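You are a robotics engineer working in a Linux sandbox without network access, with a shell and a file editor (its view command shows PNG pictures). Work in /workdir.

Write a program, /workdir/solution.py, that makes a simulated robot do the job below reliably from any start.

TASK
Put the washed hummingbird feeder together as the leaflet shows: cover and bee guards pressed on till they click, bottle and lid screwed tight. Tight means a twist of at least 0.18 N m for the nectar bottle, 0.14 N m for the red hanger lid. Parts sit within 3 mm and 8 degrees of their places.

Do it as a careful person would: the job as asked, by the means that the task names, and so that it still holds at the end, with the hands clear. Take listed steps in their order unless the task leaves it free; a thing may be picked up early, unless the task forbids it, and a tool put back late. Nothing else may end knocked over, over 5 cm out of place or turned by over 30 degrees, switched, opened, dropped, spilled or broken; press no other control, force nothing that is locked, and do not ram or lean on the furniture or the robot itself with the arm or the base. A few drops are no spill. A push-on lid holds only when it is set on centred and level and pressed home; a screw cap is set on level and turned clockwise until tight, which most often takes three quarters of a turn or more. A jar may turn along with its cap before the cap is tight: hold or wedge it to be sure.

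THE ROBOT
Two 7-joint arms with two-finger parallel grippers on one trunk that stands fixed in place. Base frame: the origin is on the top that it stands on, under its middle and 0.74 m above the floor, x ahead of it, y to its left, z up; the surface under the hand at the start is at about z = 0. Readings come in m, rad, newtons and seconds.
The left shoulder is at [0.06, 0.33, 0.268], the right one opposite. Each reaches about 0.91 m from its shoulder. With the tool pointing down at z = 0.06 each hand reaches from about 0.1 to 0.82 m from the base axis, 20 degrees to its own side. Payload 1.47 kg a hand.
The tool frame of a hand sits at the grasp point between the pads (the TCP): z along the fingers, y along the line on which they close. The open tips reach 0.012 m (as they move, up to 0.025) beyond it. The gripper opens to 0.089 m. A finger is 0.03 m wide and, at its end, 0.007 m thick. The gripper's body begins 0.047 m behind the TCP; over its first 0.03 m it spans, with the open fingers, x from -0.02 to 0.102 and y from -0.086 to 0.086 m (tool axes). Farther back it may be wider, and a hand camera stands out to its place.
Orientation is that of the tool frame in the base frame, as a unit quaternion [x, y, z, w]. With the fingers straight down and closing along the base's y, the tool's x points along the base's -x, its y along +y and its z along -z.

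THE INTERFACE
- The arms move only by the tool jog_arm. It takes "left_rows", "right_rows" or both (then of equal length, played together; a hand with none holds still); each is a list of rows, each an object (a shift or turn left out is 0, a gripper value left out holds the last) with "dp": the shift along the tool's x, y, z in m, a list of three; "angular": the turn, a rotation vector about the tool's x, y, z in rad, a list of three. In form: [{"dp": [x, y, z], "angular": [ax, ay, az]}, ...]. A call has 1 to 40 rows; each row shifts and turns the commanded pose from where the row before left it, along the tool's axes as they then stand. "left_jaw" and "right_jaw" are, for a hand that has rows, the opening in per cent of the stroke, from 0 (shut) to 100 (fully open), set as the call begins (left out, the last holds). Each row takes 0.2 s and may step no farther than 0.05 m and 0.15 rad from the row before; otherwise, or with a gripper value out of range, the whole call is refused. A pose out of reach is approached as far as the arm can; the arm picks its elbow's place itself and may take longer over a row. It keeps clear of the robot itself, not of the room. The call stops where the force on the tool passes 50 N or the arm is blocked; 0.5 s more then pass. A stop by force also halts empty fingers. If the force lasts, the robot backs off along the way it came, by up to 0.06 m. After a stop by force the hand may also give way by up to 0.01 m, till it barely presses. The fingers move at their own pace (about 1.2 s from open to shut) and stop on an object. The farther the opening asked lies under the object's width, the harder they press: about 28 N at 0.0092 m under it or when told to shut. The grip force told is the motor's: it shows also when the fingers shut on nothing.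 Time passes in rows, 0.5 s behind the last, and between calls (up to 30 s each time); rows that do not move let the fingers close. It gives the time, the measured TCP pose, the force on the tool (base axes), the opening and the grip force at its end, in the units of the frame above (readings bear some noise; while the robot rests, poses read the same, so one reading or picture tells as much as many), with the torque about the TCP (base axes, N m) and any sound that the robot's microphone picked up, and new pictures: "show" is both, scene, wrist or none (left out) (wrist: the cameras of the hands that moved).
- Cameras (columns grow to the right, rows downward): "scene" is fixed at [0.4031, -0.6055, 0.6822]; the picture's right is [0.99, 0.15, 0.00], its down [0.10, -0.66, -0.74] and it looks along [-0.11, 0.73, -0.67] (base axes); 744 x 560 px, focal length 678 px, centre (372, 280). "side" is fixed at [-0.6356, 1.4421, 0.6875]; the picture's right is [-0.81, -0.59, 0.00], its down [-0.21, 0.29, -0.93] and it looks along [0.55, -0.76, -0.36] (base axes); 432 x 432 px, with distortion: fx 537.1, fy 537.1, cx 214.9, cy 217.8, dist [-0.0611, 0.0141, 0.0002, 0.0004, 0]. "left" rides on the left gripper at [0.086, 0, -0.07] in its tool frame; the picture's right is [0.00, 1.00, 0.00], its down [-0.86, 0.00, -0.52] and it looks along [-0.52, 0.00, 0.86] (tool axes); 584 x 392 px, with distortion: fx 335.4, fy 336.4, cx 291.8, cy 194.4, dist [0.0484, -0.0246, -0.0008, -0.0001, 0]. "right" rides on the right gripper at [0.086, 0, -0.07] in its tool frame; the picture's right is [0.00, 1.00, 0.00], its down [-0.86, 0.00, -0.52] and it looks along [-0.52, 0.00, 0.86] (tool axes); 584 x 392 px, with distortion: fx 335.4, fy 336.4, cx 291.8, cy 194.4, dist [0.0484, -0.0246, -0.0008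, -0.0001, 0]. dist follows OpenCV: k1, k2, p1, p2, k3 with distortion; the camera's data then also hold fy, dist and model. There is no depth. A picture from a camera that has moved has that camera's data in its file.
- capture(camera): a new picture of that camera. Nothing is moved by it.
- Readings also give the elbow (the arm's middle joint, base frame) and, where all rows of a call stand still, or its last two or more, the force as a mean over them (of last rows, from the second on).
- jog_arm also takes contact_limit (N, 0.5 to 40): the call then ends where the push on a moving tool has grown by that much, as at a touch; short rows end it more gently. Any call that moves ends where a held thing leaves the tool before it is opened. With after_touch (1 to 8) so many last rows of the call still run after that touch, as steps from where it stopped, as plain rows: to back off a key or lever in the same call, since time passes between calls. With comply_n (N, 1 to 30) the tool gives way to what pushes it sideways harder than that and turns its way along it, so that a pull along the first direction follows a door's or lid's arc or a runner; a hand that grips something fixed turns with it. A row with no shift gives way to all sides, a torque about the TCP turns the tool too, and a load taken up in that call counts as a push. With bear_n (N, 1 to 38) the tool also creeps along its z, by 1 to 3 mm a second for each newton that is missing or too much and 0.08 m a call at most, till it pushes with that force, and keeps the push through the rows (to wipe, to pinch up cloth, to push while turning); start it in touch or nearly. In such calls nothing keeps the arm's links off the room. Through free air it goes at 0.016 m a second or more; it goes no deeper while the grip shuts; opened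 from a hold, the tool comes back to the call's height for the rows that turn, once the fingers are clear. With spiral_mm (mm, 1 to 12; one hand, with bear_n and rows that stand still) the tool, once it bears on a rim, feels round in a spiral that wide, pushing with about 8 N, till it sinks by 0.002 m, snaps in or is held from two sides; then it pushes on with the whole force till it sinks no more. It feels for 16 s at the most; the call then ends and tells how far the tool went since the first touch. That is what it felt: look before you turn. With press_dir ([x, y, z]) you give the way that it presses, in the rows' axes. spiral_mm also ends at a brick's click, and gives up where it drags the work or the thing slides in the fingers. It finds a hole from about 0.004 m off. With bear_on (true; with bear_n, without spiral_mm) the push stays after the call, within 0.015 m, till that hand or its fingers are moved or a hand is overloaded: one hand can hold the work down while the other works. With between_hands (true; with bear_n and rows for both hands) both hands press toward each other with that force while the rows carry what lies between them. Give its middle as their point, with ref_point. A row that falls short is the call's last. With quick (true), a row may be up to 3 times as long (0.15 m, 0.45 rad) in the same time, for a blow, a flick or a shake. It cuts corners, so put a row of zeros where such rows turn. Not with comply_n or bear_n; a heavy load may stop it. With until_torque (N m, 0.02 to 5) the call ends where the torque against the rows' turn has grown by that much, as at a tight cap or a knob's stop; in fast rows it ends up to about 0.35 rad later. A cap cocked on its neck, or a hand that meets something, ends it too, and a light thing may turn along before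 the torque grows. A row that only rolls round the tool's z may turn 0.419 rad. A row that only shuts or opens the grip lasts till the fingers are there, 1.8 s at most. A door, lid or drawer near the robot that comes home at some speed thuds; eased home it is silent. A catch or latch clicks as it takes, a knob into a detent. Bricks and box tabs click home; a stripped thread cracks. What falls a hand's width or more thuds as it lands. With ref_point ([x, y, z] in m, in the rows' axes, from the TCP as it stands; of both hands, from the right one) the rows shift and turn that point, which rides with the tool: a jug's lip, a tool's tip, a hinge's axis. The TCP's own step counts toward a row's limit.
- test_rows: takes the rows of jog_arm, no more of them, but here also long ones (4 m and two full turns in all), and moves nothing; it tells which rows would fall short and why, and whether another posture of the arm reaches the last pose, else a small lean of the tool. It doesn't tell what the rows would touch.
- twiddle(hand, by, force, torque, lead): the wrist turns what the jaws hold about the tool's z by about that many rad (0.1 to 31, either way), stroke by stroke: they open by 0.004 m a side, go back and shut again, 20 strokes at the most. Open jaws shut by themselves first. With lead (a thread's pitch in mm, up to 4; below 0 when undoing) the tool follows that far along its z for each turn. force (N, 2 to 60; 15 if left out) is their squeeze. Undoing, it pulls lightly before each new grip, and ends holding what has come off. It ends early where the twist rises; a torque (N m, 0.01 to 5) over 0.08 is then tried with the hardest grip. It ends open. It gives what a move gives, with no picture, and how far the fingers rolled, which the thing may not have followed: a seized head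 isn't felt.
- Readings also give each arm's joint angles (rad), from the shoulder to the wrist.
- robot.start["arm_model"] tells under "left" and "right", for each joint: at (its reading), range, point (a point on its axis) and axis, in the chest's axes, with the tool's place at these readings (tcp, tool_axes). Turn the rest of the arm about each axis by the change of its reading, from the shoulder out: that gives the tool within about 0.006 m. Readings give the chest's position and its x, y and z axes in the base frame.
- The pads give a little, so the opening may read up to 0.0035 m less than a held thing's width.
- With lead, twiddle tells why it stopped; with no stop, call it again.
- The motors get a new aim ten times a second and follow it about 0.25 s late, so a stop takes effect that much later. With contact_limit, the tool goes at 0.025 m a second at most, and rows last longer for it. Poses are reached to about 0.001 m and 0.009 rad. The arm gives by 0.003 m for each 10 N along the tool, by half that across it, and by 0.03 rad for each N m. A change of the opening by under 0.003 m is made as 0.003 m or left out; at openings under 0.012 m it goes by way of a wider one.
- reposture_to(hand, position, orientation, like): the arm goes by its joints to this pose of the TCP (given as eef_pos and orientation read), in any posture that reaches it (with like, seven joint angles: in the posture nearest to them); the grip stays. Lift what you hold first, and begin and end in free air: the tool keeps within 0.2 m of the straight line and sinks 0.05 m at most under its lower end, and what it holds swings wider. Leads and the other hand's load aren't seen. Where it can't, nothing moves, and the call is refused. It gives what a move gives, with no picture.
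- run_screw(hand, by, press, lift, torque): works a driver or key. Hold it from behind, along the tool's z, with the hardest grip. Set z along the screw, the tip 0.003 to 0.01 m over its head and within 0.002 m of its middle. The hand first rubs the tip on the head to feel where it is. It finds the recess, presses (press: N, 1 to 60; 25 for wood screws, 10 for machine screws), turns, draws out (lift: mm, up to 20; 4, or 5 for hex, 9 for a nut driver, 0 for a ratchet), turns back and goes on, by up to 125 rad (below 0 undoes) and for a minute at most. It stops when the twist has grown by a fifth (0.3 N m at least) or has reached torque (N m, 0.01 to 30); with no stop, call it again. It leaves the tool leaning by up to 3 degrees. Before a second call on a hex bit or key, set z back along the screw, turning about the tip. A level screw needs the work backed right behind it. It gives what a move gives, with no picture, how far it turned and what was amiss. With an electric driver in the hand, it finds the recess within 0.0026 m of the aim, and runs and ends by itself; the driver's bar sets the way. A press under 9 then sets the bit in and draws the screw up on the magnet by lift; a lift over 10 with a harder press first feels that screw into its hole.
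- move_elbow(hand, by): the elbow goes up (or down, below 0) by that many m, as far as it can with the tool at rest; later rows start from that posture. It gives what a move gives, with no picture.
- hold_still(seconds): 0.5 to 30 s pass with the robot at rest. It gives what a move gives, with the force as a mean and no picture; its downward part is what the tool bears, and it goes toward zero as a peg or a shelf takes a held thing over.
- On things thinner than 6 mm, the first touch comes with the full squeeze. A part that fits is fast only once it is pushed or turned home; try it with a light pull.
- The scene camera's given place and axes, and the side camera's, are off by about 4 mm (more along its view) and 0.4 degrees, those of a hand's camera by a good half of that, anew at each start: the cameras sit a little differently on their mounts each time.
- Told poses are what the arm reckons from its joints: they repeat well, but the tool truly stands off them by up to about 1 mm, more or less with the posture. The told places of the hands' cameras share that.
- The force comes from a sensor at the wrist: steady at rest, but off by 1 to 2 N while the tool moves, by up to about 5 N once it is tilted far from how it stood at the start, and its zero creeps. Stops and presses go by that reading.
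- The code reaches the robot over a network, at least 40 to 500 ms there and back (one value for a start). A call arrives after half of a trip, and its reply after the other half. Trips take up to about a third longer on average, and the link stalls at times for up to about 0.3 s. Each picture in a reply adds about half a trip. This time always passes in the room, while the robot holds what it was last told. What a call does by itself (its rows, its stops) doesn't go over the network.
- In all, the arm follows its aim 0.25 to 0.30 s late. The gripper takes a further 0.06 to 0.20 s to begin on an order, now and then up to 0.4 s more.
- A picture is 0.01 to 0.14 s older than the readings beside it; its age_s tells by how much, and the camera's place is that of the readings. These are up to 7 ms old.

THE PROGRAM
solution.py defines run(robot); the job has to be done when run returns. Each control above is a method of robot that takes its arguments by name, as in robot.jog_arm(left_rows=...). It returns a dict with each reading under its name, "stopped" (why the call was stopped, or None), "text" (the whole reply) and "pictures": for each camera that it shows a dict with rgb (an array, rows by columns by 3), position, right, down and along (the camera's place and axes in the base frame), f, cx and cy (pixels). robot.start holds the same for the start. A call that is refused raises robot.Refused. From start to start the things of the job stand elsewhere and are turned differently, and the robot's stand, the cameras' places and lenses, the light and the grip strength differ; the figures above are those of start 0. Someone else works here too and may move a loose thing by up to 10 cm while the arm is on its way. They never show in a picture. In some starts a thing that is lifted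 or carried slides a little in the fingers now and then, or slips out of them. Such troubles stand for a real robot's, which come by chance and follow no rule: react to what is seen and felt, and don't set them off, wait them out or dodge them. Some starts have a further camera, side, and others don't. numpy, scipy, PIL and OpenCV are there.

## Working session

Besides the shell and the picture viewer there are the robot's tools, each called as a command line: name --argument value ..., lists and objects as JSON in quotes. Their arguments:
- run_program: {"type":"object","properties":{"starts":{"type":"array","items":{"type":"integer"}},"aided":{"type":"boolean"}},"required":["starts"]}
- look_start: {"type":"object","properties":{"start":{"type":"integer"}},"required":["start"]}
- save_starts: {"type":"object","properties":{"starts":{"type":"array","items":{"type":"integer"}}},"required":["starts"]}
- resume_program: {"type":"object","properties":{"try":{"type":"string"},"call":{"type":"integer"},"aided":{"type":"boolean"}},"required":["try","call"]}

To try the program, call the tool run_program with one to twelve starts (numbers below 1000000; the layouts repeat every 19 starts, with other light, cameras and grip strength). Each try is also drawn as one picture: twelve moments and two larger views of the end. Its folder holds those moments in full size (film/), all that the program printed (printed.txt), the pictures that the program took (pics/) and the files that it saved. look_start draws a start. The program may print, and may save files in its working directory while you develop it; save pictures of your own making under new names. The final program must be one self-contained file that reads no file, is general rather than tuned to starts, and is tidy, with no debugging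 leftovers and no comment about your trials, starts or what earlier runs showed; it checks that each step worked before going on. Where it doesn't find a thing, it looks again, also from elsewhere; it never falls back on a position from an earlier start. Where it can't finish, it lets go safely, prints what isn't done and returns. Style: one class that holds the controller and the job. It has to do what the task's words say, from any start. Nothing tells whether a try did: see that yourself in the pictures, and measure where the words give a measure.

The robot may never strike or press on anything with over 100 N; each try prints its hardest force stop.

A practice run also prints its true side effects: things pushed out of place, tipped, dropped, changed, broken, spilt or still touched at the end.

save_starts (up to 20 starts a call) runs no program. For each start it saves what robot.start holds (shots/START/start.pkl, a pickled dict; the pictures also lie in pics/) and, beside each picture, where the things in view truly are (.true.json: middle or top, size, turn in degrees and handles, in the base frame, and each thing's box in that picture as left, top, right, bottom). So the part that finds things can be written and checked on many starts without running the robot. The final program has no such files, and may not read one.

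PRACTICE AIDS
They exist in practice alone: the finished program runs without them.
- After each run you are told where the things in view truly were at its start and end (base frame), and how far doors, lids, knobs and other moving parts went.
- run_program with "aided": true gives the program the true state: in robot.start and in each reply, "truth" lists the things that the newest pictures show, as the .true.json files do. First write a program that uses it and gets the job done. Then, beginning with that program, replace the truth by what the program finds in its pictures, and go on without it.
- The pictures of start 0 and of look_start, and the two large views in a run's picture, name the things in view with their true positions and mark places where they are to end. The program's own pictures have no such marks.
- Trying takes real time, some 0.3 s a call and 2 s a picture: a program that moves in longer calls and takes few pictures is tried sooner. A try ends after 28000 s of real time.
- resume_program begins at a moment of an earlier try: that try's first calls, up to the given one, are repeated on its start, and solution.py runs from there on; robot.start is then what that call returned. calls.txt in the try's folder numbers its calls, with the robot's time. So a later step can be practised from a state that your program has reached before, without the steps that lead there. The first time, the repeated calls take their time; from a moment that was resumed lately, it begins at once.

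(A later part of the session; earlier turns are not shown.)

```bash
cd /workdir && cat src/15_room* src/20_move*
```

```text
    # --------------------------------------------------------------- clearance

    @staticmethod
    def hand_balls(tool, gap):
        finger = FINGER + [0, gap / 2, tip_depth(gap), 0]
        balls = np.r_[finger, finger * [1, -1, 1, 1], HAND]
        return np.c_[placed(tool, balls[:, :3]), balls[:, 3]]

    @staticmethod
    def part_balls(kind, pose):
        points = bulk_points(kind)
        return np.c_[placed(pose, points), np.zeros(len(points))]

    def column_balls(self, hand):
        return np.linspace([*self.shoulder(hand)[:2], 0.005, 0.064], [*self.shoulder(hand), 0.054], 10)

    def arm_balls(self, hand, joints):
        """The tool's pose at these angles, and balls round the links that move."""
        tool, points, axes = self.forward(hand, joints)
        shoulder, upper, elbow, wrist = points[1:5]
        bulges = 0.062 * np.sign(axes[0, 2]) * axes
        fore = wrist + axes[4] * (axes[4] @ (elbow - wrist))
        middle, lower = (shoulder + upper) / 2, (fore + wrist) / 2
        centres = [shoulder + bulges[1], (shoulder + middle) / 2 + bulges[1], middle, upper,
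                   elbow - bulges[3], fore - bulges[3] / 2, (fore + lower) / 2, lower,
                   (lower + wrist) / 2 - bulges[5], wrist - bulges[5], wrist, points[6] - 0.1 * tool[1][:, 2]]
        return tool, np.c_[centres, np.full(len(centres), 0.062)]

    def robot_balls(self, hand, joints=None):
        """Balls round an arm, its hand and what that holds."""
        tool, arm = self.arm_balls(hand, self.joints(hand) if joints is None else joints)
        part = self.held[hand]
        load = [self.part_balls(part.kind, chained(tool, part.in_hand))] if part else []
        return np.vstack([arm, self.hand_balls(tool, self.gap(hand)), *load])

    @staticmethod
    def between(first, second):
        """The least distance between two sets of balls."""
        return float((cdist(first[:, :3], second[:, :3]) - first[:, 3:] - second[:, 3]).min())

    def from_leaflet(self, points):
        """How far points are from the leaflet and from the wall that it stands against."""
        if self.leaflet is None:
            return np.full(len(points), np.inf)
        local = placed(inverse(self.leaflet), points)
        front = (local + [0, LEAFLET[1], 0]) @ np.cross([1, 0, 0], SHEET)
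        side = np.abs(local[:, 0]) - LEAFLET[0]
        profile = np.maximum(front, local[:, 2] - LEAFLET[2])
        sheet = np.hypot(np.maximum(side, 0), np.maximum(profile, 0)) + np.minimum(np.maximum(side, profile), 0)
        return np.minimum(sheet - 0.008, self.wall[1] - points @ self.wall[0])

    def note_leaflet(self, pose):
        """Enter the leaflet, and the wall: that is behind it, and behind the arms as they stand."""
        toward = level(azimuth(pose[1][:, 1]) - wrapped(azimuth(pose[1][:, 1]), np.pi / 2))
        rear = placed(pose, grid((-1, 1), (1,), (0,)) * LEAFLET) @ toward
        arms = np.vstack([self.robot_balls(hand) for hand in HANDS])
        self.leaflet, self.wall = pose, (toward, max(*rear, *(arms[:, :3] @ toward + arms[:, 3])))

    def from_parts(self, points, skip=()):
        """How far points are from the parts that no hand holds."""
        distances = np.full(len(points), np.inf)
        for part in self.parts:
            if part not in skip and part not in self.held.values():
                local = (points - part.pose[0]) @ part.pose[1]
                reach = np.hypot(local[:, 0], local[:, 1])
                for radius, low, high in BULK[part.kind]:
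                    beside, beyond = reach - radius, np.maximum(low - local[:, 2], local[:, 2] - high)
                    outside = np.hypot(np.maximum(beside, 0), np.maximum(beyond, 0))
                    distances = np.minimum(distances, outside + np.minimum(np.maximum(beside, beyond), 0))
        return distances

    def room(self, balls, skip=()):
        """How much room balls have from the parts, the leaflet, the wall and the robot's stand."""
        things = np.minimum(self.from_parts(balls[:, :3], skip), self.from_leaflet(balls[:, :3]))
        return min((things - balls[:, 3]).min(), self.between(balls, self.stand))

    def arm_room(self, arm):
        """How much room the links have; those at the shoulder sit on the stand."""
        return min(self.room(arm[3:]), (self.from_leaflet(arm[:3, :3]) - arm[:3, 3]).min())

    def passage(self, hand, joints):
        """How much room an arm has in this posture, from the table and from itself too."""
        balls = self.robot_balls(hand, joints)
        return min(self.arm_room(balls), (balls[:, 2] - balls[:, 3]).min(), self.between(balls[:3], balls[12:]))
    # ------------------------------------------------------------------ motion

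    def aim(self, hand):
        """The pose from which a tool's next rows count: the one last asked for, while that is known."""
        return self.aims.get(hand) or self.tool(hand)

    def is_near(self, hand, pose, distance, angle):
        position, rotation = self.tool(hand)
        return np.linalg.norm(pose[0] - position) < distance and np.linalg.norm(turn_between(pose[1], rotation)) < angle

    def jog(self, hand, pose=None, gap=None, step=0.03, swing=0.12, still=0, **options):
        """Move a tool straight to a pose, step by step; tell why it stopped, or None."""
        position, rotation = start = self.aim(hand)
        rows = []
        if pose is not None:
            shift, twist = pose[0] - position, rotation.T @ turn_between(rotation, pose[1])
            number = int(max(np.linalg.norm(shift) / step, np.linalg.norm(twist) / swing)) + 1
            rows = [dict(dp=((rotation @ turn(twist * k / number)).T @ shift / number).tolist(),
                         angular=(twist / number).tolist()) for k in range(number)]
        rows += [dict(dp=[0, 0, 0])] * max(still, not rows)
        if gap is not None:
            options[hand + "_jaw"] = float(np.clip(100 * gap / STROKE, 0, 100))
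        known = self.aims.pop(hand, None)
        for first in range(0, len(rows), 40):
            reply = self.call("jog_arm", **{hand + "_rows": rows[first:first + 40]}, **options)
            if reply["stopped"]:
                return reply["stopped"]
        if known and "bear_n" not in options and np.linalg.norm((pose or start)[0] - self.tool(hand)[0]) < 0.005:
            self.aims[hand] = pose or start
        return None

    def look(self, hand, pose=None, **options):
        """Move to a pose, if one is given, come to rest and take a picture."""
        self.jog(hand, pose, still=3, show="wrist", **options)
        return self.view(self.readings["pictures"][hand], hand)

    def swing(self, hand, joints):
        """Go by the joints to these angles."""
        position, rotation = self.forward(hand, joints)[0]
        self.aims.pop(hand, None)
        try:
            reply = self.call("reposture_to", hand=hand, position=position.tolist(), like=joints.tolist(),
                              orientation=Rotation.from_matrix(rotation).as_quat().tolist())
        except self.robot.Refused:
            if np.abs(joints - self.joints(hand)).max() < 0.2:
                raise
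            self.swing(hand, (self.joints(hand) + joints) / 2)
            return self.swing(hand, joints)
        if reply["stopped"]:
            raise Setback(f"the {hand} arm was stopped on its way")
        self.aims[hand] = position, rotation

    def align(self, hand, pose):
        """Close in on a pose from above till the tool stands right over it."""
        for above in (0.004, 0.002, 0):
            self.jog(hand, raised(pose, above), step=0.015, still=2)
            if apart(self.tool(hand)[0], pose[0]) < 0.0007:
                break
            self.aims.pop(hand, None)

    def lift(self, hand, by, **options):
        return self.jog(hand, raised(self.aim(hand), by), **options)

    def lower(self, hand, by, touch):
        """Go straight down, gently, till the tool touches with this force."""
        return self.lift(hand, -by, step=0.002, contact_limit=touch)

    # ------------------------------------------------------------------ travel

    def postures(self, hand, poses):
        """Joint angles, one set for each pose, in which the arm is clear of the room; or None."""
        if any(np.linalg.norm(placed(pose, [0, 0, -0.247]) - self.shoulder(hand)) > 0.71 for pose in poses):
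            return None
        now = self.joints(hand)
        stay = [(0, now)] * bool(np.linalg.norm(poses[0][0] - self.tool(hand)[0]) < 0.12 and abs(now[2]) < 1.6)
        for swivel, near in stay + [(swivel, None) for swivel in (0, 0.5, -0.5, 1.0, -1.0, 1.5, -1.5)]:
            found = []
            for pose in poses:
                joints = self.solve(hand, pose, swivel, found[-1] if found else near)
                if joints is None or abs(joints[5]) < 0.3 or (found and np.abs(joints - found[-1]).max() > 1.2):
                    break
                tool, arm = self.arm_balls(hand, joints)
                if min(self.arm_room(arm), self.between(arm[:3], self.hand_balls(tool, STROKE))) < 0.012:
                    break
                found.append(joints)
            else:
                return found
        return None

    def sweep(self, hand, first, second):
        """Postures close together along the way by the joints from one posture to another."""
        length = np.abs(second - first) @ [0.7, 0.7, 0.5, 0.6, 0.25, 0.3, 0.12]
        return np.linspace(first, second, int(length / 0.025) + 2)

    def detours(self, hand, joints):
        """Postures above this one or drawn back from it."""
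        position, rotation = self.forward(hand, joints)[0]
        out = azimuth(position - self.shoulder(hand))
        found = [self.solve(hand, (position + by * UP, rotation), near=joints) for by in (0.05, 0.12, 0.25)]
        for reach, height in ((0.45, 0.2), (0.3, 0.2), (0.45, 0.38), (0.36, 0.5)):
            back = self.solve(hand, (self.shoulder(hand) * [1, 1, 0] + reach * level(out) + height * UP, heading(out)))
            found.append(None if back is None else np.r_[back[:6], joints[6]])
        return [joints for joints in found if joints is not None]

    def route(self, hand, goal, avoid=None):
        """Postures through which an arm reaches a goal without touching anything, or None."""
        def room(joints):
            spare = self.passage(hand, joints)
            return spare if avoid is None else min(spare, self.between(self.robot_balls(hand, joints), avoid))

        @lru_cache(maxsize=None)
        def passable(first, second):
            way = self.sweep(hand, stops[first], stops[second])
            ends = [room(way[0]) if first == 0 else np.inf, room(way[-1]) if second == 1 else np.inf]
            steps = np.arange(len(way))
            needed = np.minimum(np.minimum(ends[0] - 0.002 + 0.002 * steps, ends[1] - 0.002 + 0.002 * steps[::-1]), 0.02)
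            return all(room(way[index]) >= needed[index] for index in np.argsort(np.abs(steps - len(way) / 2) % 4))

        stops = [self.joints(hand), goal]
        if passable(0, 1):
            return [goal]
        stops += self.detours(hand, stops[0]) + self.detours(hand, goal)
        ways = [(0, *between, 1) for length in (1, 2) for between in permutations(range(2, len(stops)), length)]
        ways.sort(key=lambda way: np.linalg.norm(np.diff([stops[index] for index in way], axis=0), axis=1).sum() + 0.2 * len(way))
        for way in ways:
            if all(passable(*leg) for leg in zip(way, way[1:])):
                return [stops[index] for index in way[1:]]
        return None

    def follow(self, hand, route):
        """Go through postures in hops short enough for the arm to keep to the checked way."""
        for goal in route:
            start = self.joints(hand)
            hops = int(np.abs(goal - start)[:6].max() / 1.0) + 1
            for joints in np.linspace(start, goal, hops + 1)[1:]:
                self.swing(hand, joints)

    def parking(self, hand, balls):
        """The route, empty if none is needed, that takes an arm well clear of these balls; or None."""
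        def clear(joints):
            own = self.robot_balls(hand, joints)
            return min(self.between(own[3:], balls), 1.7 * self.between(own[:3], balls))

        now, outward, options = self.joints(hand), np.sign(self.shoulder(hand)[1]), []
        if clear(now) > 0.05:
            return []
        for angle, (reach, height) in product(range(-30, 121, 30), ((0.33, 0.3), (0.33, 0.5), (0.55, 0.45))):
            out = outward * angle * DEGREE
            spot = self.shoulder(hand) * [1, 1, 0] + reach * level(out) + height * UP
            for joints in self.postures(hand, [(spot, heading(out))]) or ():
                joints = np.r_[joints[:6], now[6] / 2]
                if self.passage(hand, joints) > 0.025 and clear(joints) > 0.02:
                    options.append((100 * max(0.09 - clear(joints), 0) + abs(angle - 55) / 50 + height, joints))
        other = self.robot_balls(other_hand(hand))
        routes = (self.route(hand, joints, other) for _, joints in sorted(options, key=lambda option: option[0])[:5])
        return next(filter(None, routes), None)

    def plans(self, options, gap, skip=(), margin=0.001):
        """Those of these (cost, hand, tool poses) that are free and in reach, the cheapest first."""
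        ranked = []
        for cost, hand, poses in options:
            room = min(self.room(self.hand_balls(pose, gap), skip) for pose in poses)
            twist = np.linalg.norm(turn_between(self.tool(hand)[1], poses[0][1]))
            if room > margin:
                ranked.append((cost + 0.1 * twist + 60 * max(0.012 - room, 0), hand, poses))
        for _, hand, poses in sorted(ranked, key=lambda option: option[0]):
            postures = self.postures(hand, poses)
            if postures:
                yield SimpleNamespace(hand=hand, poses=poses, postures=postures)

    def choose(self, plans):
        """The first of these plans for which both arms find their ways, or None."""
        for plan in islice(plans, 20):
            hand, now = plan.hand, self.joints(plan.hand)
            plan.route = [] if np.abs(plan.postures[0] - now).max() < 0.15 else self.route(hand, plan.postures[0])
            if plan.route is not None:
                stops = [now, *plan.route, *plan.postures]
                way = [joints for leg in zip(stops, stops[1:]) for joints in self.sweep(hand, *leg)[::-2]]
                plan.parking = self.parking(other_hand(hand), np.vstack([self.robot_balls(hand, joints) for joints in way]))
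                if plan.parking is not None:
                    return plan
        return None

    def travel(self, plan):
        """Bring an arm to the first posture of a plan, once the other one is out of its way."""
        self.follow(other_hand(plan.hand), plan.parking)
        self.follow(plan.hand, plan.route)
```

```bash
cd /workdir && cat src/30_see*
```

```text
    # ----------------------------------------------------------------- cameras

    def view(self, picture, hand=None):
        """A picture with its camera's pose, and a mask of what the own fingers hide."""
        axes = np.array([picture["right"], picture["down"], picture["along"]], float).T
        view = SimpleNamespace(
            rgb=np.asarray(picture["rgb"], np.float32), hand=hand,
            camera=(np.array(picture["position"], float), Rotation.from_matrix(axes).as_matrix()),
            focal=np.array([picture["f"], picture.get("fy", picture["f"])]),
            centre=np.array([picture["cx"], picture["cy"]]),
            lens=np.array(picture.get("dist", np.zeros(5)), float))
        view.hidden = np.zeros(view.rgb.shape[:2], np.uint8)
        if hand:
            view.tool = self.tool(hand)[0], view.camera[1] @ MOUNT[1].T
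            view.gap = self.gap(hand)
            view.camera = chained(view.tool, self.mounts[hand])
            for side in (1, -1):
                pad = np.array([0, view.gap / 2, tip_depth(view.gap)])
                for box in (grid((-0.016, 0.016), (0, 0.009), (0, -0.06)),
                            grid((-0.016, 0.016), (0, 0.016), (-0.015, -0.06)),
                            np.r_[grid((-0.02, 0.02), (0, 0.02), (-0.03,)), grid((-0.02, 0.02), (0, 0.05), (-0.06,))]):
                    self.hide(view, placed(view.tool, (box + pad) * [1, side, 1]))
        return view

    def hide(self, view, points):
        """Mask the part of a picture that a convex solid covers."""
        pixels = self.project(view, points)
        pixels = pixels[np.isfinite(pixels).all(axis=1)]
        if len(pixels) > 2:
            corners = cv2.convexHull(np.round(pixels).astype(np.int32))
            cv2.fillConvexPoly(view.hidden, corners, 1)
            cv2.polylines(view.hidden, [corners], True, 1, 5)

    @staticmethod
    def project(view, points):
        """The pixels of points; not a number for points behind the camera."""
        x, y, z = np.moveaxis((np.asarray(points) - view.camera[0]) @ view.camera[1], -1, 0)
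        z = np.where(z > 0.01, z, np.nan)
        x, y = x / z, y / z
        square = np.minimum(x * x + y * y, 1.5)
        k1, k2, p1, p2, k3 = view.lens
        stretch = 1 + square * (k1 + square * (k2 + square * k3))
        return view.centre + view.focal * np.stack([
            x * stretch + 2 * p1 * x * y + p2 * (square + 2 * x * x),
            y * stretch + 2 * p2 * x * y + p1 * (square + 2 * y * y)], axis=-1)

    @staticmethod
    def unproject(view, pixels, height):
        """Where the rays through pixels meet the level plane at this height."""
        matrix = np.r_[np.c_[np.diag(view.focal), view.centre], [UP]]
        flat = cv2.undistortPoints(np.array(pixels, float).reshape(-1, 1, 2), matrix, view.lens)[:, 0]
        rays = np.c_[flat, np.ones(len(flat))] @ view.camera[1].T
        return view.camera[0] + rays * ((height - view.camera[0][2]) / rays[:, 2])[:, None]

    @staticmethod
    def sample(image, pixels):
        pixels = np.nan_to_num(pixels, nan=-9.0)
        return map_coordinates(image, [pixels[..., 1], pixels[..., 0]], order=1, mode="nearest")

    def shows(self, view, pixels):
        """Which pixels lie in the picture and are not masked."""
        pixels = np.nan_to_num(pixels, nan=-9.0)
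        inside = ((pixels > 3) & (pixels < np.array(view.hidden.shape[::-1]) - 4)).all(axis=-1)
        return inside & (self.sample(view.hidden, pixels) == 0)

    # ---------------------------------------------------------------- outlines

    def contour(self, view, points):
        """Points along the outline of a convex solid, their outward normals in the
        picture, and a function that tells how far outside it any pixels lie."""
        pixels = self.project(view, points)
        if not np.isfinite(pixels).all():
            return np.zeros((0, 3)), np.zeros((0, 2)), lambda others: np.full(len(others), np.inf)
        first = cv2.convexHull(pixels.astype(np.float32), returnPoints=False)[:, 0]
        second = np.roll(first, -1)
        sides = pixels[second] - pixels[first]
        lengths = np.linalg.norm(sides, axis=1) + 1e-9
        normals = sides[:, ::-1] * [1, -1] / lengths[:, None]
        normals *= np.sign(np.sum(normals * (pixels[first] - pixels.mean(axis=0)), axis=1))[:, None]
        ends = np.cumsum(lengths)
        along = np.linspace(0, ends[-1], int(np.clip(ends[-1] / 3, 20, 160)), endpoint=False)
        side = np.searchsorted(ends, along)
        share = ((ends[side] - along) / lengths[side])[:, None]
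        offsets = np.sum(normals * pixels[first], axis=1)
        return (points[first[side]] * share + points[second[side]] * (1 - share), normals[side],
                lambda others: (others @ normals.T - offsets).max(axis=1))

    def outline(self, view, kind, pose):
        """The points where a part borders on its ground, and normals that leave the part."""
        looks, found = LOOKS[kind], []
        for name, sign in (("solids", 1), ("holes", -1)):
            contours = [self.contour(view, placed(pose, points)) for points in looks.get(name, ())]
            for own in contours:
                pixels = self.project(view, own[0])
                bare = np.ones(len(pixels), bool)
                for other in contours:
                    if other is not own:
                        bare &= sign * other[2](pixels) > -0.1
                found.append((own[0][bare], sign * own[1][bare]))
        for points, sign in looks.get("rims", ()):
            own = self.contour(view, placed(pose, points))
            found.append((own[0], sign * own[1]))
        points, normals = (np.vstack(column) for column in zip(*found))
        return points, normals

    def edges(self, image, pixels, normals, reach):
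        """How far along each normal the image falls most steeply, and how steeply."""
        steps = np.arange(-reach - 1.5, reach + 1.6, 0.5)
        line = pixels[:, None] + steps[:, None] * normals[:, None]
        across = normals[:, None, ::-1] * [0.8, -0.8]
        profile = sum(self.sample(image, line + k * across) for k in (-1, 0, 1)) / 3
        fall = np.maximum(profile[:, :-3] + profile[:, 1:-2] - profile[:, 2:-1] - profile[:, 3:], 0) / 2
        steps = steps[1:-2] + 0.25
        best = np.argmax((fall * np.exp(-0.5 * (steps / reach) ** 2))[:, 1:-1], axis=1) + 1
        before, peak, after = (fall[np.arange(len(pixels)), best + k] for k in (-1, 0, 1))
        between = np.clip(0.5 * (before - after) / np.minimum(before - 2 * peak + after, -1e-6), -1, 1)
        return steps[best] + 0.5 * between, peak

    def match(self, view, image, outline, pose, spread, reach, contrast=6.0):
        """Shift and turn a pose till its outline lies on the edges of the image.

        spread tells how far it may be off along and about the base axes. The
        result holds the pose, the share of the outline that is in sight and the
        share of that which lies on an edge.
        """
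        spread, moved = np.array(spread, float), np.zeros(6)
        result = SimpleNamespace(pose=pose, seen=0.0, quality=0.0, contrast=0.0)
        for radius in (reach, max(reach * 0.6, 2), max(reach * 0.3, 2), 2, 1.5):
            points, normals = outline(pose)
            pixels = self.project(view, points)
            shown = self.shows(view, pixels)
            if shown.sum() < 8:
                return result
            points, normals, pixels = points[shown], normals[shown], pixels[shown]
            offsets, strength = self.edges(image, pixels, normals, radius)
            motions = [*np.eye(3), *(np.cross(axis, points - pose[0]) for axis in np.eye(3))]
            slopes = np.array([np.sum((self.project(view, points + 1e-4 * motion) - pixels) * normals, axis=1)
                               for motion in motions]).T * 1e4 * spread
            step = np.zeros(6)
            for width in np.geomspace(radius, max(0.4, radius / 5), 6):
                weights = np.clip(strength / (2 * contrast), 0, 1) ** 2 / (1 + ((offsets - slopes @ step) / width) ** 2)
                weighted = slopes.T * weights
                step = np.linalg.solve(weighted @ slopes + 2 * np.eye(6), weighted @ offsets - 2 * moved)
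            moved += step
            pose = pose[0] + (step * spread)[:3], turn((step * spread)[3:]) @ pose[1]
        good = (np.abs(offsets - slopes @ step) < 1.0) & (strength > contrast)
        return SimpleNamespace(pose=pose, seen=shown.mean(), quality=good.mean(), contrast=np.median(strength))

    def fit(self, view, kind, pose, within=0.004, spread=None):
        """Match a part of this kind that lies within some distance of a pose."""
        if spread is None:
            spread = [0.02, 0.02, 0, 0, 0, 0.5 if kind in ("flower", "bottle") else 0]
        reach = max(2.5, within * view.focal[0] / np.linalg.norm(pose[0] - view.camera[0]))
        return self.match(view, view.rgb @ np.float32(LOOKS[kind]["colour"]),
                          lambda at: self.outline(view, kind, at), pose, spread, reach)

    def calibrate(self, view):
        """The camera's true place on its hand as the open fingers show it, and the match's quality."""
        bare = SimpleNamespace(**{**vars(view), "hidden": 0 * view.hidden, "camera": MOUNT})
        pad = np.array([0, view.gap / 2, tip_depth(view.gap)])
        sides = [(side, (np.linspace(*edge) + pad) * [1, side, 1]) for side in (1, -1) for edge in FINGER_EDGES]

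        def outline(pose):
            normals = []
            for side, points in sides:
                pixels = self.project(bare, placed(pose, np.r_[points, [(pad + [0, 0.004, -0.01]) * [1, side, 1]]]))
                normal = (pixels[-2] - pixels[0])[::-1] * [1, -1]
                normal *= np.sign(normal @ (pixels[0] - pixels[-1])) / np.linalg.norm(normal)
                normals += [normal] * len(points)
            return placed(pose, np.vstack([points for _, points in sides])), np.array(normals)

        darkness = -16 * np.sqrt(view.rgb.mean(axis=2))
        found = max((self.match(bare, darkness, outline, (shift, np.eye(3)), [0.01] * 3 + [0.008] * 3, 14)
                     for shift in grid((-0.003, 0.003), (-0.003, 0.003), (0,))), key=lambda match: match.quality)
        return chained(inverse(found.pose), MOUNT), found.quality

    def port_marks(self, view, pose, tops=PORTS):
        """Correct the cover's pose by the dark holes in its ports; None if too few show."""
        scale = view.focal[0] / np.linalg.norm(placed(pose, tops).mean(axis=0) - view.camera[0])
        red = view.rgb[..., 0]
        disc = cv2.getStructuringElement(cv2.MORPH_ELLIPSE, (int(0.004 * scale) | 1,) * 2)
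        pits = cv2.morphologyEx(red, cv2.MORPH_BLACKHAT, disc)
        smooth = cv2.GaussianBlur(pits, (0, 0), 0.0007 * scale) * (1 - view.hidden)
        trials = [(pose[0] + shift, pose[1] @ turn(angle * UP))
                  for angle in np.arange(-45, 45, 1.0) * DEGREE
                  for shift in grid((-0.001, 0, 0.001), (-0.001, 0, 0.001), (0,))]
        pixels = self.project(view, np.array([placed(trial, tops) for trial in trials]))
        pose = trials[int(np.argmax((np.sqrt(self.sample(smooth, pixels)) * self.shows(view, pixels)).sum(axis=1)))]
        size = int(0.0022 * scale) + 1
        window = np.stack(np.meshgrid(*[np.arange(-size, size + 0.1, 0.5)] * 2), axis=-1).reshape(-1, 2)
        marks = {}
        for index, top in enumerate(placed(pose, tops)):
            pixel = self.project(view, top)
            if not self.shows(view, pixel + window).all():
                continue
            depths = self.sample(smooth, pixel + window)
            if depths.max() > 18:
                pixels = pixel + window[np.argmax(depths)] + window
                weights = np.maximum(self.sample(pits, pixels) - 0.5 * depths.max(), 0) + 1e-9
                mark = self.unproject(view, weights @ pixels / weights.sum(), top[2])[0]
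                if apart(mark, top) < 0.0015:
                    marks[index] = mark
        if len(marks) < 2:
            return None
        seen, model = np.array(list(marks.values())), placed(pose, tops[list(marks)])
        arms, targets = model - model.mean(axis=0), seen - seen.mean(axis=0)
        twist = turn(np.arctan2(np.cross(arms, targets)[:, 2].sum(), np.sum(arms * targets)) * UP)
        pose = seen.mean(axis=0) + twist @ (pose[0] - model.mean(axis=0)), twist @ pose[1]
        return SimpleNamespace(pose=pose, marks=marks,
                               error=np.abs(placed(pose, tops[list(marks)]) - seen).max())
```

```bash
cd /workdir && cat src/40_find*
```

```text
    # ---------------------------------------------------------- finding things

    def screen(self, view):
        """Mask what the robot, its loads and the leaflet hide of the table."""
        balls = [self.stand] + [self.robot_balls(hand) for hand in HANDS if hand != view.hand]
        circle = rings((1200, 0), points=10)
        for *centre, radius in np.vstack(balls):
            ray = centre - view.camera[0]
            facing = Rotation.align_vectors([ray], [UP])[0].as_matrix()
            if ray @ view.camera[1][:, 2] > 0.3 * np.linalg.norm(ray):
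                self.hide(view, placed((centre, facing), circle * max(radius, 0.01)))
        for part in filter(None, self.held.values()):
            for piece in PERCH_PIECES if part.kind == "perch" else [bulk_points(part.kind)]:
                self.hide(view, placed(self.carried(part), piece))
        if self.leaflet is not None:
            foot = grid((-1.05, 1.05), (-1.1, 1), (0,)) * LEAFLET
            top = grid((-1.05, 1.05), (0.4,), (1.04,)) * LEAFLET
            corners = placed(self.leaflet, np.r_[foot, top])
            self.hide(view, np.vstack([np.linspace(first, second, 12) for first in corners for second in corners]))
        return view

    def overhead(self, view, image, height, cell):
        """An image laid onto the map at this height, and the cells that it shows."""
        xs, ys = (np.arange(0, size, cell) + corner for corner, size in zip(MAP_CORNER, MAP_SIZE))
        points = np.stack(np.broadcast_arrays(xs[:, None], ys, height), axis=-1)
        pixels = np.nan_to_num(self.project(view, points), nan=-9.0).clip(-9, 9999).astype(np.float32)
        return (cv2.remap(image, pixels, None, cv2.INTER_LINEAR),
                cv2.remap(1 - view.hidden, pixels, None, cv2.INTER_NEAREST) > 0)

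    def find_leaflet(self, views):
        """The leaflet's pose by its red drawings on white paper, and the votes for it."""
        cell, spots = 0.008, on_sheet(RED_SPOTS + BLANK_SPOTS)
        layers = [0] * len(spots)
        for view in views:
            rgb = cv2.GaussianBlur(view.rgb, (0, 0), 1)
            logs = np.log(rgb + 8)
            span = view.focal[0] * 0.01 / max(np.linalg.norm(view.camera[0] - [0.5, 0, 0.1]), 0.4)
            red = cv2.GaussianBlur(np.clip((logs[..., 0] - logs[..., 1:].max(axis=2) - 0.2) / 0.3, 0, 1), (0, 0), span)
            blue = logs[..., 2] - np.median(logs[..., 2])
            pale = np.clip(2.5 - np.ptp(logs, axis=2) / 0.15, 0, 1) * np.clip(blue / 0.4 + 0.5, 0, 1)
            drawn = np.minimum(np.sqrt(red) * cv2.GaussianBlur(pale, (0, 0), 3 * span) / 0.35, 1)
            for index, spot in enumerate(spots):
                image, bias = (drawn, 0.3) if index < len(RED_SPOTS) else (pale * (1 - red) ** 2, 0.8)
                laid, shown = self.overhead(view, image, spot[2], cell)
                layers[index] = layers[index] + (laid - bias) * shown
        most, pose = -np.inf, None
        for yaw in np.arange(0, 360, 2) * DEGREE:
            votes = sum(np.roll(layer, np.round(-spot[:2] / cell).astype(int), (0, 1))
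                        for layer, spot in zip(layers, spots @ turn(yaw * UP).T))
            peak = np.unravel_index(np.argmax(votes), votes.shape)
            if votes[peak] > most:
                most, pose = votes[peak], (np.r_[MAP_CORNER + cell * np.array(peak), 0], turn(yaw * UP))
        return pose, most

    def refine_leaflet(self, view):
        sheet = on_sheet(list(product(np.linspace(-210, 210, 9), np.linspace(0, 300, 7))))
        found = self.match(view, view.rgb[..., 2], lambda at: self.contour(view, placed(at, sheet))[:2],
                           self.leaflet, [0.004, 0.004, 0, 0, 0, 0.04], 9, contrast=12)
        if found.quality * found.seen > 0.2:
            self.leaflet = found.pose

    def blobs(self, view):
        """Kinds and places of whatever has the colour and size of a part, with its excess of colour."""
        cell, plane = 0.0025, 0.012
        laid, shown = self.overhead(view, np.log(cv2.GaussianBlur(view.rgb, (0, 0), 0.8) + 8), plane, cell)
        shown = shown.astype(np.float32)
        radii = np.hypot(*np.mgrid[-35:36, -35:36]) * cell
        for kind, (inner, outer, height, least) in BLOBS.items():
            tint, means, sure = laid @ np.float32(LOOKS[kind]["colour"]) * shown, [], shown > 0
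            for low, high in (inner, outer):
                ring = np.float32((radii >= low) & (radii <= high))
                cover = cv2.filter2D(shown, -1, ring / ring.sum(), borderType=cv2.BORDER_CONSTANT)
                total = cv2.filter2D(tint, -1, ring / ring.sum(), borderType=cv2.BORDER_CONSTANT)
                means.append(total / np.maximum(cover, 0.1))
                sure &= cover > 0.5
            excess = (means[0] - means[1]) * sure
            peaks = np.argwhere((excess > least) & (excess == maximum_filter(excess, int(2 * outer[1] / cell))))
            spots = np.c_[MAP_CORNER + cell * peaks, np.full(len(peaks), plane)]
            spots += (spots - view.camera[0]) * (plane - height) / (view.camera[0][2] - plane)
            reach = cdist(spots[:, :2], [self.shoulder(hand)[:2] for hand in HANDS]).min(axis=1)
            strengths = excess[tuple(peaks.T)] / least * (reach < 0.95) * (self.from_leaflet(spots) > -0.02)
            for index in np.argsort(-strengths)[:COUNT[kind] + 4]:
                if strengths[index] > 0:
                    yield kind, spots[index] * [1, 1, 0], strengths[index]

    def fit_unturned(self, view, kind, spot):
        """Match a part near a spot, however it is turned."""
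        if kind == "bottle":
            poses = [lying(spot, yaw) for yaw in np.arange(0, 360, 30) * DEGREE]
        else:
            poses = [(spot, turn(yaw * DEGREE * UP)) for yaw in ((0, 24, 48) if kind == "flower" else (0,))]
        within = 0.003 + 0.1 * BULK[kind][0][0] + 0.005 * (kind == "bottle")
        rough = sorted((self.fit(view, kind, pose, within) for pose in poses), key=lambda found: -found.quality)
        return max(rough[:1] + [self.fit(view, kind, found.pose, within) for found in rough[:3]],
                   key=lambda found: found.quality)

    @staticmethod
    def credible(kind, found):
        if kind == "flower":
            return found.seen > 0.55 and found.quality > 0.7 and found.contrast > 35
        return found.seen > 0.5 and found.quality > 0.45 and found.contrast > 5

    @staticmethod
    def sure(part):
        return part.trust > 0.5 and part.blur < 0.008

    def loose(self, kind):
        return [part for part in self.parts if part.kind == kind and not part.fitted]

    def fitted(self, kind):
        return [part for part in self.parts if part.kind == kind and part.fitted]

    def anchor(self):
        """The part by which the feeder is known: its uppermost large one."""
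        return next((parts[0] for parts in map(self.fitted, ("cover", "perch", "basin")) if parts), None)

    def feeder(self):
        """The feeder's pose: the middle of its underside, with x toward a port."""
        anchor = self.anchor()
        return anchor.pose[0] * [1, 1, 0], anchor.pose[1]

    def relocate(self, part, pose):
        """Note where a part is; the feeder moves as one."""
        motion = chained(pose, inverse(part.pose))
        for other in self.parts:
            if part.fitted and other.fitted:
                other.pose = chained(motion, other.pose)
        part.pose = pose

    def forget(self, part):
        self.missed[part.kind] = middle(self.carried(part), part.kind)
        self.parts.remove(part)
        self.held = {hand: None if load is part else load for hand, load in self.held.items()}

    def notice(self, view):
        """Bring the list of parts up to date with a picture."""
        self.screen(view)
        anchor, sighted = self.anchor(), []
        for kind, spot, _ in self.blobs(view):
            is_feeder = anchor is not None and kind == anchor.kind
            others = sighted + ([] if is_feeder else [part for part in self.parts if part.fitted])
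            if any(apart(spot, middle(part.pose, part.kind)) < 0.8 * BULK[part.kind][0][0] + 0.005 for part in others):
                continue
            if is_feeder:
                spot += (view.camera[0] - spot) * anchor.pose[0][2] / view.camera[0][2]
            elif len(self.fitted(kind)) + sum(part.kind == kind for part in filter(None, self.held.values())) >= COUNT[kind]:
                continue
            found = self.fit_unturned(view, kind, spot)
            if self.credible(kind, found):
                sighted.append(self.enter(view, kind, found, anchor if is_feeder else None))
        for part in list(self.parts):
            if part not in sighted and part not in self.held.values() and not part.fitted:
                found = self.fit(view, part.kind, part.pose, part.blur + self.blur(view, part.pose))
                if found.seen > 0.9 and found.quality < 0.3 and self.blur(view, part.pose) < 1.5 * part.blur + 0.006:
                    self.forget(part)
        return sighted

    @staticmethod
    def blur(view, pose):
        """How far off a place may be that this picture tells."""
        return 0.012 * np.linalg.norm(pose[0] - view.camera[0]) + (0 if view.hand else 0.005)

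    def enter(self, view, kind, found, part=None):
        """Enter a sighting in the list, as a known part's or a new one's."""
        blur, spot = self.blur(view, found.pose), middle(found.pose, kind)
        part = part or next((part for part in self.loose(kind) if part not in self.held.values() and apart(
            middle(part.pose, kind), spot) < 1.2 * BULK[kind][0][0] + part.blur + blur), None)
        if part is None:
            part = SimpleNamespace(number=next(self.numbers), kind=kind, pose=found.pose, fitted=False,
                                   blur=blur, trust=0.0, in_hand=None, tight=False)
            self.parts.append(part)
        if blur <= 1.3 * part.blur or apart(middle(part.pose, kind), spot) > blur + part.blur:
            self.relocate(part, (found.pose[0], found.pose[1] if kind in ("flower", "bottle") else part.pose[1]))
            part.blur = blur
        part.trust = max(part.trust, found.quality - 10 * blur)
        return part

    def peer(self, spot, turned=0.0):
        """A picture of a spot from a hand high over it, or None if no hand can take one."""
        options = []
        for hand, tilt, aside, distance in product(HANDS, (30, 15, 45, 0, 60), (0, 0.7, -0.7, 1.5, -1.5), (0.45, 0.33)):
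            rotation = heading(azimuth(spot - self.shoulder(hand)) + aside + turned, tilt * DEGREE)
            position = spot - distance * (rotation @ MOUNT[1])[:, 2] - rotation @ MOUNT[0]
            cost = abs(tilt - 30) / 100 + abs(aside) / 5 - distance + 2 * bool(self.held[hand])
            options.append((cost + apart(spot, self.shoulder(hand)), hand, [(position, rotation)]))
        plan = self.choose(self.plans(options, STROKE, margin=0.04))
        if plan is None:
            return None
        self.travel(plan)
        return self.open_look(plan.hand)

    def open_look(self, hand, pose=None):
        """Take a picture, with an empty hand wide open; its fingers then show how the camera sits."""
        if self.held[hand]:
            return self.look(hand, pose)
        if self.gap(hand) < STROKE - 0.003:
            self.jog(hand, gap=STROKE)
        view = self.look(hand, pose)
        self.adjust_mount(view)
        return view

    def adjust_mount(self, view):
        mount, quality = self.calibrate(view)
        known = self.calibrations[view.hand]
        known.append((quality, *mount[0], *turn_between(MOUNT[1], mount[1])))
        best = np.median([entry[1:] for entry in known if entry[0] > max(known)[0] - 0.12], axis=0)
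        self.mounts[view.hand] = best[:3], turn(best[3:]) @ MOUNT[1]
        view.camera = chained(view.tool, self.mounts[view.hand])

    def scene(self):
        return self.view(self.call("capture", camera="scene")["pictures"]["scene"])

    def search(self, done, near):
        """Look over the table, outward from a spot and twice over, till something is done."""
        for turned in (0.0, 1.2):
            spots = grid(np.arange(0, 0.95, 0.07), np.arange(-0.84, 0.85, 0.07), (0.01,))
            reach = cdist(spots[:, :2], [self.shoulder(hand)[:2] for hand in HANDS]).min(axis=1)
            spots = spots[(reach > 0.08) & (reach < 0.9) & (self.from_leaflet(spots) > 0.01)]
            while len(spots) and not done():
                first = spots[np.argmin(np.linalg.norm(spots - near, axis=1))]
                distances = np.linalg.norm(spots - first, axis=1)
                view = self.peer(spots[distances < 0.18].mean(axis=0), turned)
                unseen = distances > 0.08
                if view is not None:
                    self.refine_leaflet(view)
                    self.notice(view)
                    unseen &= ~self.shows(view, self.project(view, spots[:, None] + rings((30, 0), points=4))).all(axis=1)
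                    if not done():
                        self.notice(self.scene())
                spots = spots[unseen]
        return done()

    def survey(self):
        """Find the leaflet, then the parts."""
        pictures = self.readings["pictures"]
        views = [self.view(pictures[name], name if name in HANDS else None)
                 for name in ("side", "scene", *HANDS) if name in pictures]
        for view in views[-2:]:
            self.adjust_mount(view)
        views = [self.screen(view) for view in views]
        pose, votes = self.find_leaflet(views)
        for hand in HANDS * 3:
            if votes > 9.5:
                break
            position, rotation = self.tool(hand)
            roll = turn([0, 0, -1.3 * np.sign(self.joints(hand)[6] * self.forward(hand, self.joints(hand))[2][6] @ rotation[:, 2])])
            views.append(self.screen(self.look(hand, (np.r_[position[:2], 0.38], rotation @ roll))))
            pose, votes = self.find_leaflet(views)
        self.note_leaflet(pose)
        for view in views:
            self.refine_leaflet(view)
        for view in views["side" in pictures:]:
            self.notice(view)
        if self.search(lambda: all(sum(map(self.sure, self.loose(kind))) >= COUNT[kind] for kind in COUNT),
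                       np.mean([part.pose[0] for part in self.parts] or [self.leaflet[0]], axis=0)):
            self.parts = list(filter(self.sure, self.parts))
        self.tabletop += [part.pose[0] for part in filter(self.sure, self.parts)]
        self.tabletop += list(placed(self.leaflet, grid((-1, 1), (0,), (0,)) * LEAFLET))
```

```bash
cd /workdir && cat src/50_hold*
```

```text
    # ------------------------------------------------------ taking and putting

    def holder(self, part):
        return next((hand for hand in HANDS if self.held[hand] is part), None)

    def carried(self, part):
        """Where a part is now, be it in a hand or not."""
        hand = self.holder(part)
        return chained(self.tool(hand), part.in_hand) if hand else part.pose

    def builders(self, spot, spare=0.0):
        """The hands that can do all the work on a feeder at this spot, or that much off it."""
        def able(hand):
            out = azimuth(spot - self.shoulder(hand))
            return 0.26 + spare < apart(spot, self.shoulder(hand)) < 0.65 - spare and all(
                self.postures(hand, [(spot + aside * level(out) + height * UP, heading(out))])
                for aside, height in ((-0.041 - spare, 0.06), (0.041 + spare, 0.13), (spare, 0.24)))

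        return [hand for hand in HANDS if able(hand)]

    @staticmethod
    def grasps(kind, pose, direct):
        """Tool poses that grip a part, each with a cost. Direct ones serve to fit it
        to the feeder; the others lean over, to fetch it from an awkward place."""
        grip, own = GRIPS[kind], azimuth(pose[1][:, 0])
        if kind == "bottle":
            neck = azimuth(-pose[1][:, 2])
            ways = [(0, 45, 0), (0, 38, 0), (0, 52, 0)] if direct else product((0, np.pi), (0, 20, 40, -20), (0, 15, -15))
            for about, tilt, roll in ways:
                rotation = turn(roll * DEGREE * level(neck)) @ heading(neck + about, tilt * DEGREE)
                position = placed(pose, [0, 0, 0.08 if direct else 0.068]) - 0.008 * rotation[:, 2]
                yield (abs(tilt - 45 * direct) + 2 * abs(roll)) / 50, (position, rotation)
            return
        first, step = dict(cover=(own + np.pi / 4, 90), flower=(own + np.pi / 2, 36)).get(kind, (0, 15))
        aside = dict(perch=0.0577, basin=0.0545).get(kind, 0)
        for yaw, tilt, side in product(first + np.arange(0, 360, step) * DEGREE,
                                       (0,) if direct else (0, 12, 22, 33, 45, 55), (1, -1) if aside else (1,)):
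            rotation, tips = heading(yaw, tilt * DEGREE), [0, 0, tip_depth(grip.width + 0.006 * (kind == "seal"))]
            spot = pose[0] + side * aside * rotation[:, 1] + grip.tips * UP
            if tilt:
                tips[0] = -0.015
                spot -= 0.0024 / np.tan(2 * tilt * DEGREE) * level(yaw)
                spot[2] -= (grip.tips - 0.0012) * (kind in ("flower", "guard", "seal", "lid"))
            yield tilt / 50, (spot - rotation @ tips, rotation)

    def grasp_plans(self, part, hands, direct, pose=None):
        grip = GRIPS[part.kind]
        options = [(cost + abs(apart(tool[0], self.shoulder(hand)) - 0.45) + 0.5 * apart(tool[0], self.tool(hand)[0]),
                    hand, [raised(tool, grip.over), raised(tool, 0.02), tool])
                   for cost, tool in self.grasps(part.kind, pose or part.pose, direct) for hand in hands]
        return self.plans(options, grip.open, [part])

    def measure(self, view, part):
        """Measure a loose part in a near picture; tell how far it was off."""
        before = part.pose
        if part not in self.notice(view) and part not in self.parts:
            raise Setback(f"the {part.kind} is no longer where it was")
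        found = self.fit(view, part.kind, part.pose, 0.003)
        if found.quality < 0.35:
            self.forget(part)
            raise Setback(f"the {part.kind} does not show where it was")
        part.pose, part.blur = found.pose, self.blur(view, found.pose)
        if part.kind == "cover":
            marks = self.port_marks(view, part.pose)
            part.pose = marks.pose if marks else part.pose
        return apart(before[0], part.pose[0])

    def approach(self, part, hands, direct):
        """Bring a hand over a part, till a look shows that it is well placed to grip it."""
        plan = self.choose(self.grasp_plans(part, hands, direct))
        for _ in range(6):
            if plan is None:
                return None
            hand = plan.hand
            self.travel(plan)
            self.measure(self.open_look(hand, plan.poses[0]), part)
            plan = (self.choose(self.grasp_plans(part, [hand], direct))
                    or self.choose(self.grasp_plans(part, hands, direct)))
            if plan and plan.hand == hand and self.is_near(hand, plan.poses[0], 0.018, 0.4):
                return plan
        raise Setback(f"the hand does not get lined up with the {part.kind}")

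    def pick(self, part, hands, direct):
        """Take a loose part and lift it; tell whether any of these hands has a grip on it."""
        plan = self.approach(part, hands, direct)
        if plan is None:
            return False
        hand, grip, hold = plan.hand, GRIPS[part.kind], chained(inverse(part.pose), plan.poses[-1])
        self.jog(hand, plan.poses[0], gap=grip.open)
        view = self.look(hand, raised(plan.poses[-1], BULK[part.kind][-1][2] + 0.012 if part.kind != "bottle" else 0.055), step=0.015)
        found = self.fit(view, part.kind, part.pose, 0.003)
        if found.quality < 0.3 or apart(found.pose[0], part.pose[0]) > 0.004:
            raise Setback(f"the {part.kind} has moved")
        part.pose = found.pose
        tool = chained(part.pose, hold)
        self.align(hand, raised(tool, self.tool(hand)[0][2] - tool[0][2] - 0.008))
        if self.jog(hand, tool, step=0.004, still=2, contact_limit=6) and self.tool(hand)[0][2] > tool[0][2] + 0.002:
            raise Setback(f"the fingers met something on their way to the {part.kind}")
        self.jog(hand, gap=grip.shut)
        view = self.look(hand)
        if abs(self.gap(hand) - grip.width) > min(0.003, 0.5 * grip.width):
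            raise Setback(f"the fingers did not get hold of the {part.kind}")
        part.in_hand = chained(inverse(view.tool), part.pose)
        if part.kind not in ("perch", "basin"):
            part.in_hand[0][1] = 0
        found = self.fit(view, part.kind, chained(view.tool, part.in_hand), 0.002)
        if found.quality > 0.5 and part.kind != "seal":
            part.in_hand = chained(inverse(view.tool), found.pose)
        self.held[hand] = part
        self.check_hold(self.look(hand, raised(tool, grip.over), step=0.012), part)
        return True

    def sighted_hold(self, view, part):
        """How a held part sits in the fingers, as a picture shows it."""
        free = part.kind in ("perch", "basin", "bottle")
        found = self.fit(view, part.kind, chained(view.tool, part.in_hand), 0.004,
                         [0.003] * 3 + [0.05] * 3 if free else [0.01, 0.01, 0, 0, 0, 0.2 * (part.kind == "flower")])
        found.pose = chained(inverse(view.tool), found.pose)
        return found

    def check_hold(self, view, part):
        """See how a part now sits in the fingers."""
        found = self.sighted_hold(view, part)
        if part.kind in ("perch", "basin") and found.quality > 0.45:
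            part.in_hand = found.pose

    def release(self, hand, gap, rise):
        """Open the fingers and rise."""
        part, self.held[hand] = self.held[hand], None
        if part:
            part.pose = chained(self.tool(hand), part.in_hand)
        self.jog(hand, gap=gap)
        self.lift(hand, rise, step=0.015)

    def free_spots(self, part, radius):
        """Spots on the table, among the things on it, that have this much room round them."""
        spots = grid(np.arange(0.1, 0.8, 0.02), np.arange(-0.6, 0.6, 0.02), (0.004,))
        spots = spots[Delaunay(np.array(self.tabletop)[:, :2]).find_simplex(spots[:, :2]) >= 0]
        stand = cdist(spots[:, :2], self.stand[self.stand[:, 2] < 0.15, :2]).min(axis=1)
        room = np.min([self.from_parts(spots, [part]), self.from_leaflet(spots) - 0.04, stand - 0.13], axis=0)
        if part.kind != "basin":
            room = np.minimum(room, np.linalg.norm(spots - self.feeder()[0], axis=1) - 0.09)
        return spots[room > radius] * [1, 1, 0]

    def put_down(self, part, spots, suits):
        """Set a held part down on the first of these spots that it can reach and that suits."""
        hand, grip, now = self.holder(part), GRIPS[part.kind], self.carried(part)
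        for spot in spots:
            options = []
            for yaw in np.arange(0, 360, 30) * DEGREE:
                pose = lying(spot, yaw) if part.kind == "bottle" else (spot, turn(yaw * UP))
                if part.kind == "bottle":
                    rolled = turn((yaw - azimuth(-now[1][:, 2])) * UP) @ now[1]
                    pose = pose[0], turn(np.cross(rolled[:, 2], pose[1][:, 2])) @ rolled
                tool = chained(pose, inverse(part.in_hand))
                options.append((0, hand, [raised(tool, grip.over), tool]))
            plan = self.choose(plan for plan in self.plans(options, grip.open, margin=0.008)
                               if suits(chained(plan.poses[-1], part.in_hand)))
            if plan:
                break
        else:
            raise Setback(f"there is no free spot for the {part.kind}")
        self.travel(plan)
        self.check_hold(self.look(hand, plan.poses[0]), part)
        self.jog(hand, raised(plan.poses[-1], 0.02), step=0.015)
        self.lower(hand, 0.024, 3)
        self.release(hand, grip.open, grip.over)
        spot = middle(part.pose, part.kind) * [1, 1, 0]
        part.pose = lying(spot, azimuth(-part.pose[1][:, 2])) if part.kind == "bottle" else (
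            spot, turn(azimuth(part.pose[1][:, 0]) * UP))

    def set_aside(self, part):
        """Put a held part where a hand that works on the feeder can take it well."""
        def cost(spot):
            return apart(spot, here) + 3 * min(max(abs(apart(spot, self.shoulder(hand)) - 0.46), 0.13) for hand in hands)

        hands, here = self.builders(self.feeder()[0]) or HANDS, middle(self.carried(part), part.kind)
        radius = 0.06 if part.kind == "bottle" else BULK[part.kind][0][0]
        spots = [spot for margin in (0.03, 0.012) for spot in sorted(self.free_spots(part, radius + margin), key=cost)[:40]]
        self.put_down(part, spots, lambda pose: self.choose(self.grasp_plans(part, hands, True, pose)))

    def find(self, kind):
        """The likeliest loose part of a kind; it is looked for if none is known."""
        if not self.search(lambda: bool(self.loose(kind)), self.missed.get(kind, self.leaflet[0])):
            raise Setback(f"no {kind} is to be seen")
        site = self.feeder()[0] if self.anchor() else self.leaflet[0]
        return max(self.loose(kind), key=lambda part: min(part.trust, 0.6) - 0.1 * apart(part.pose[0], site))

    def fetch(self, kind):
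        """Take a part of this kind so that it can be fitted, by way of a better place if need be."""
        part, hands = self.find(kind), self.builders(self.feeder()[0]) or HANDS
        if not self.pick(part, hands, True):
            if not self.pick(part, HANDS, False):
                raise Setback(f"the {kind} is out of reach")
            self.set_aside(part)
            if not self.pick(part, hands, True):
                raise Setback(f"there is no room to grip the {kind}")
        return part
```

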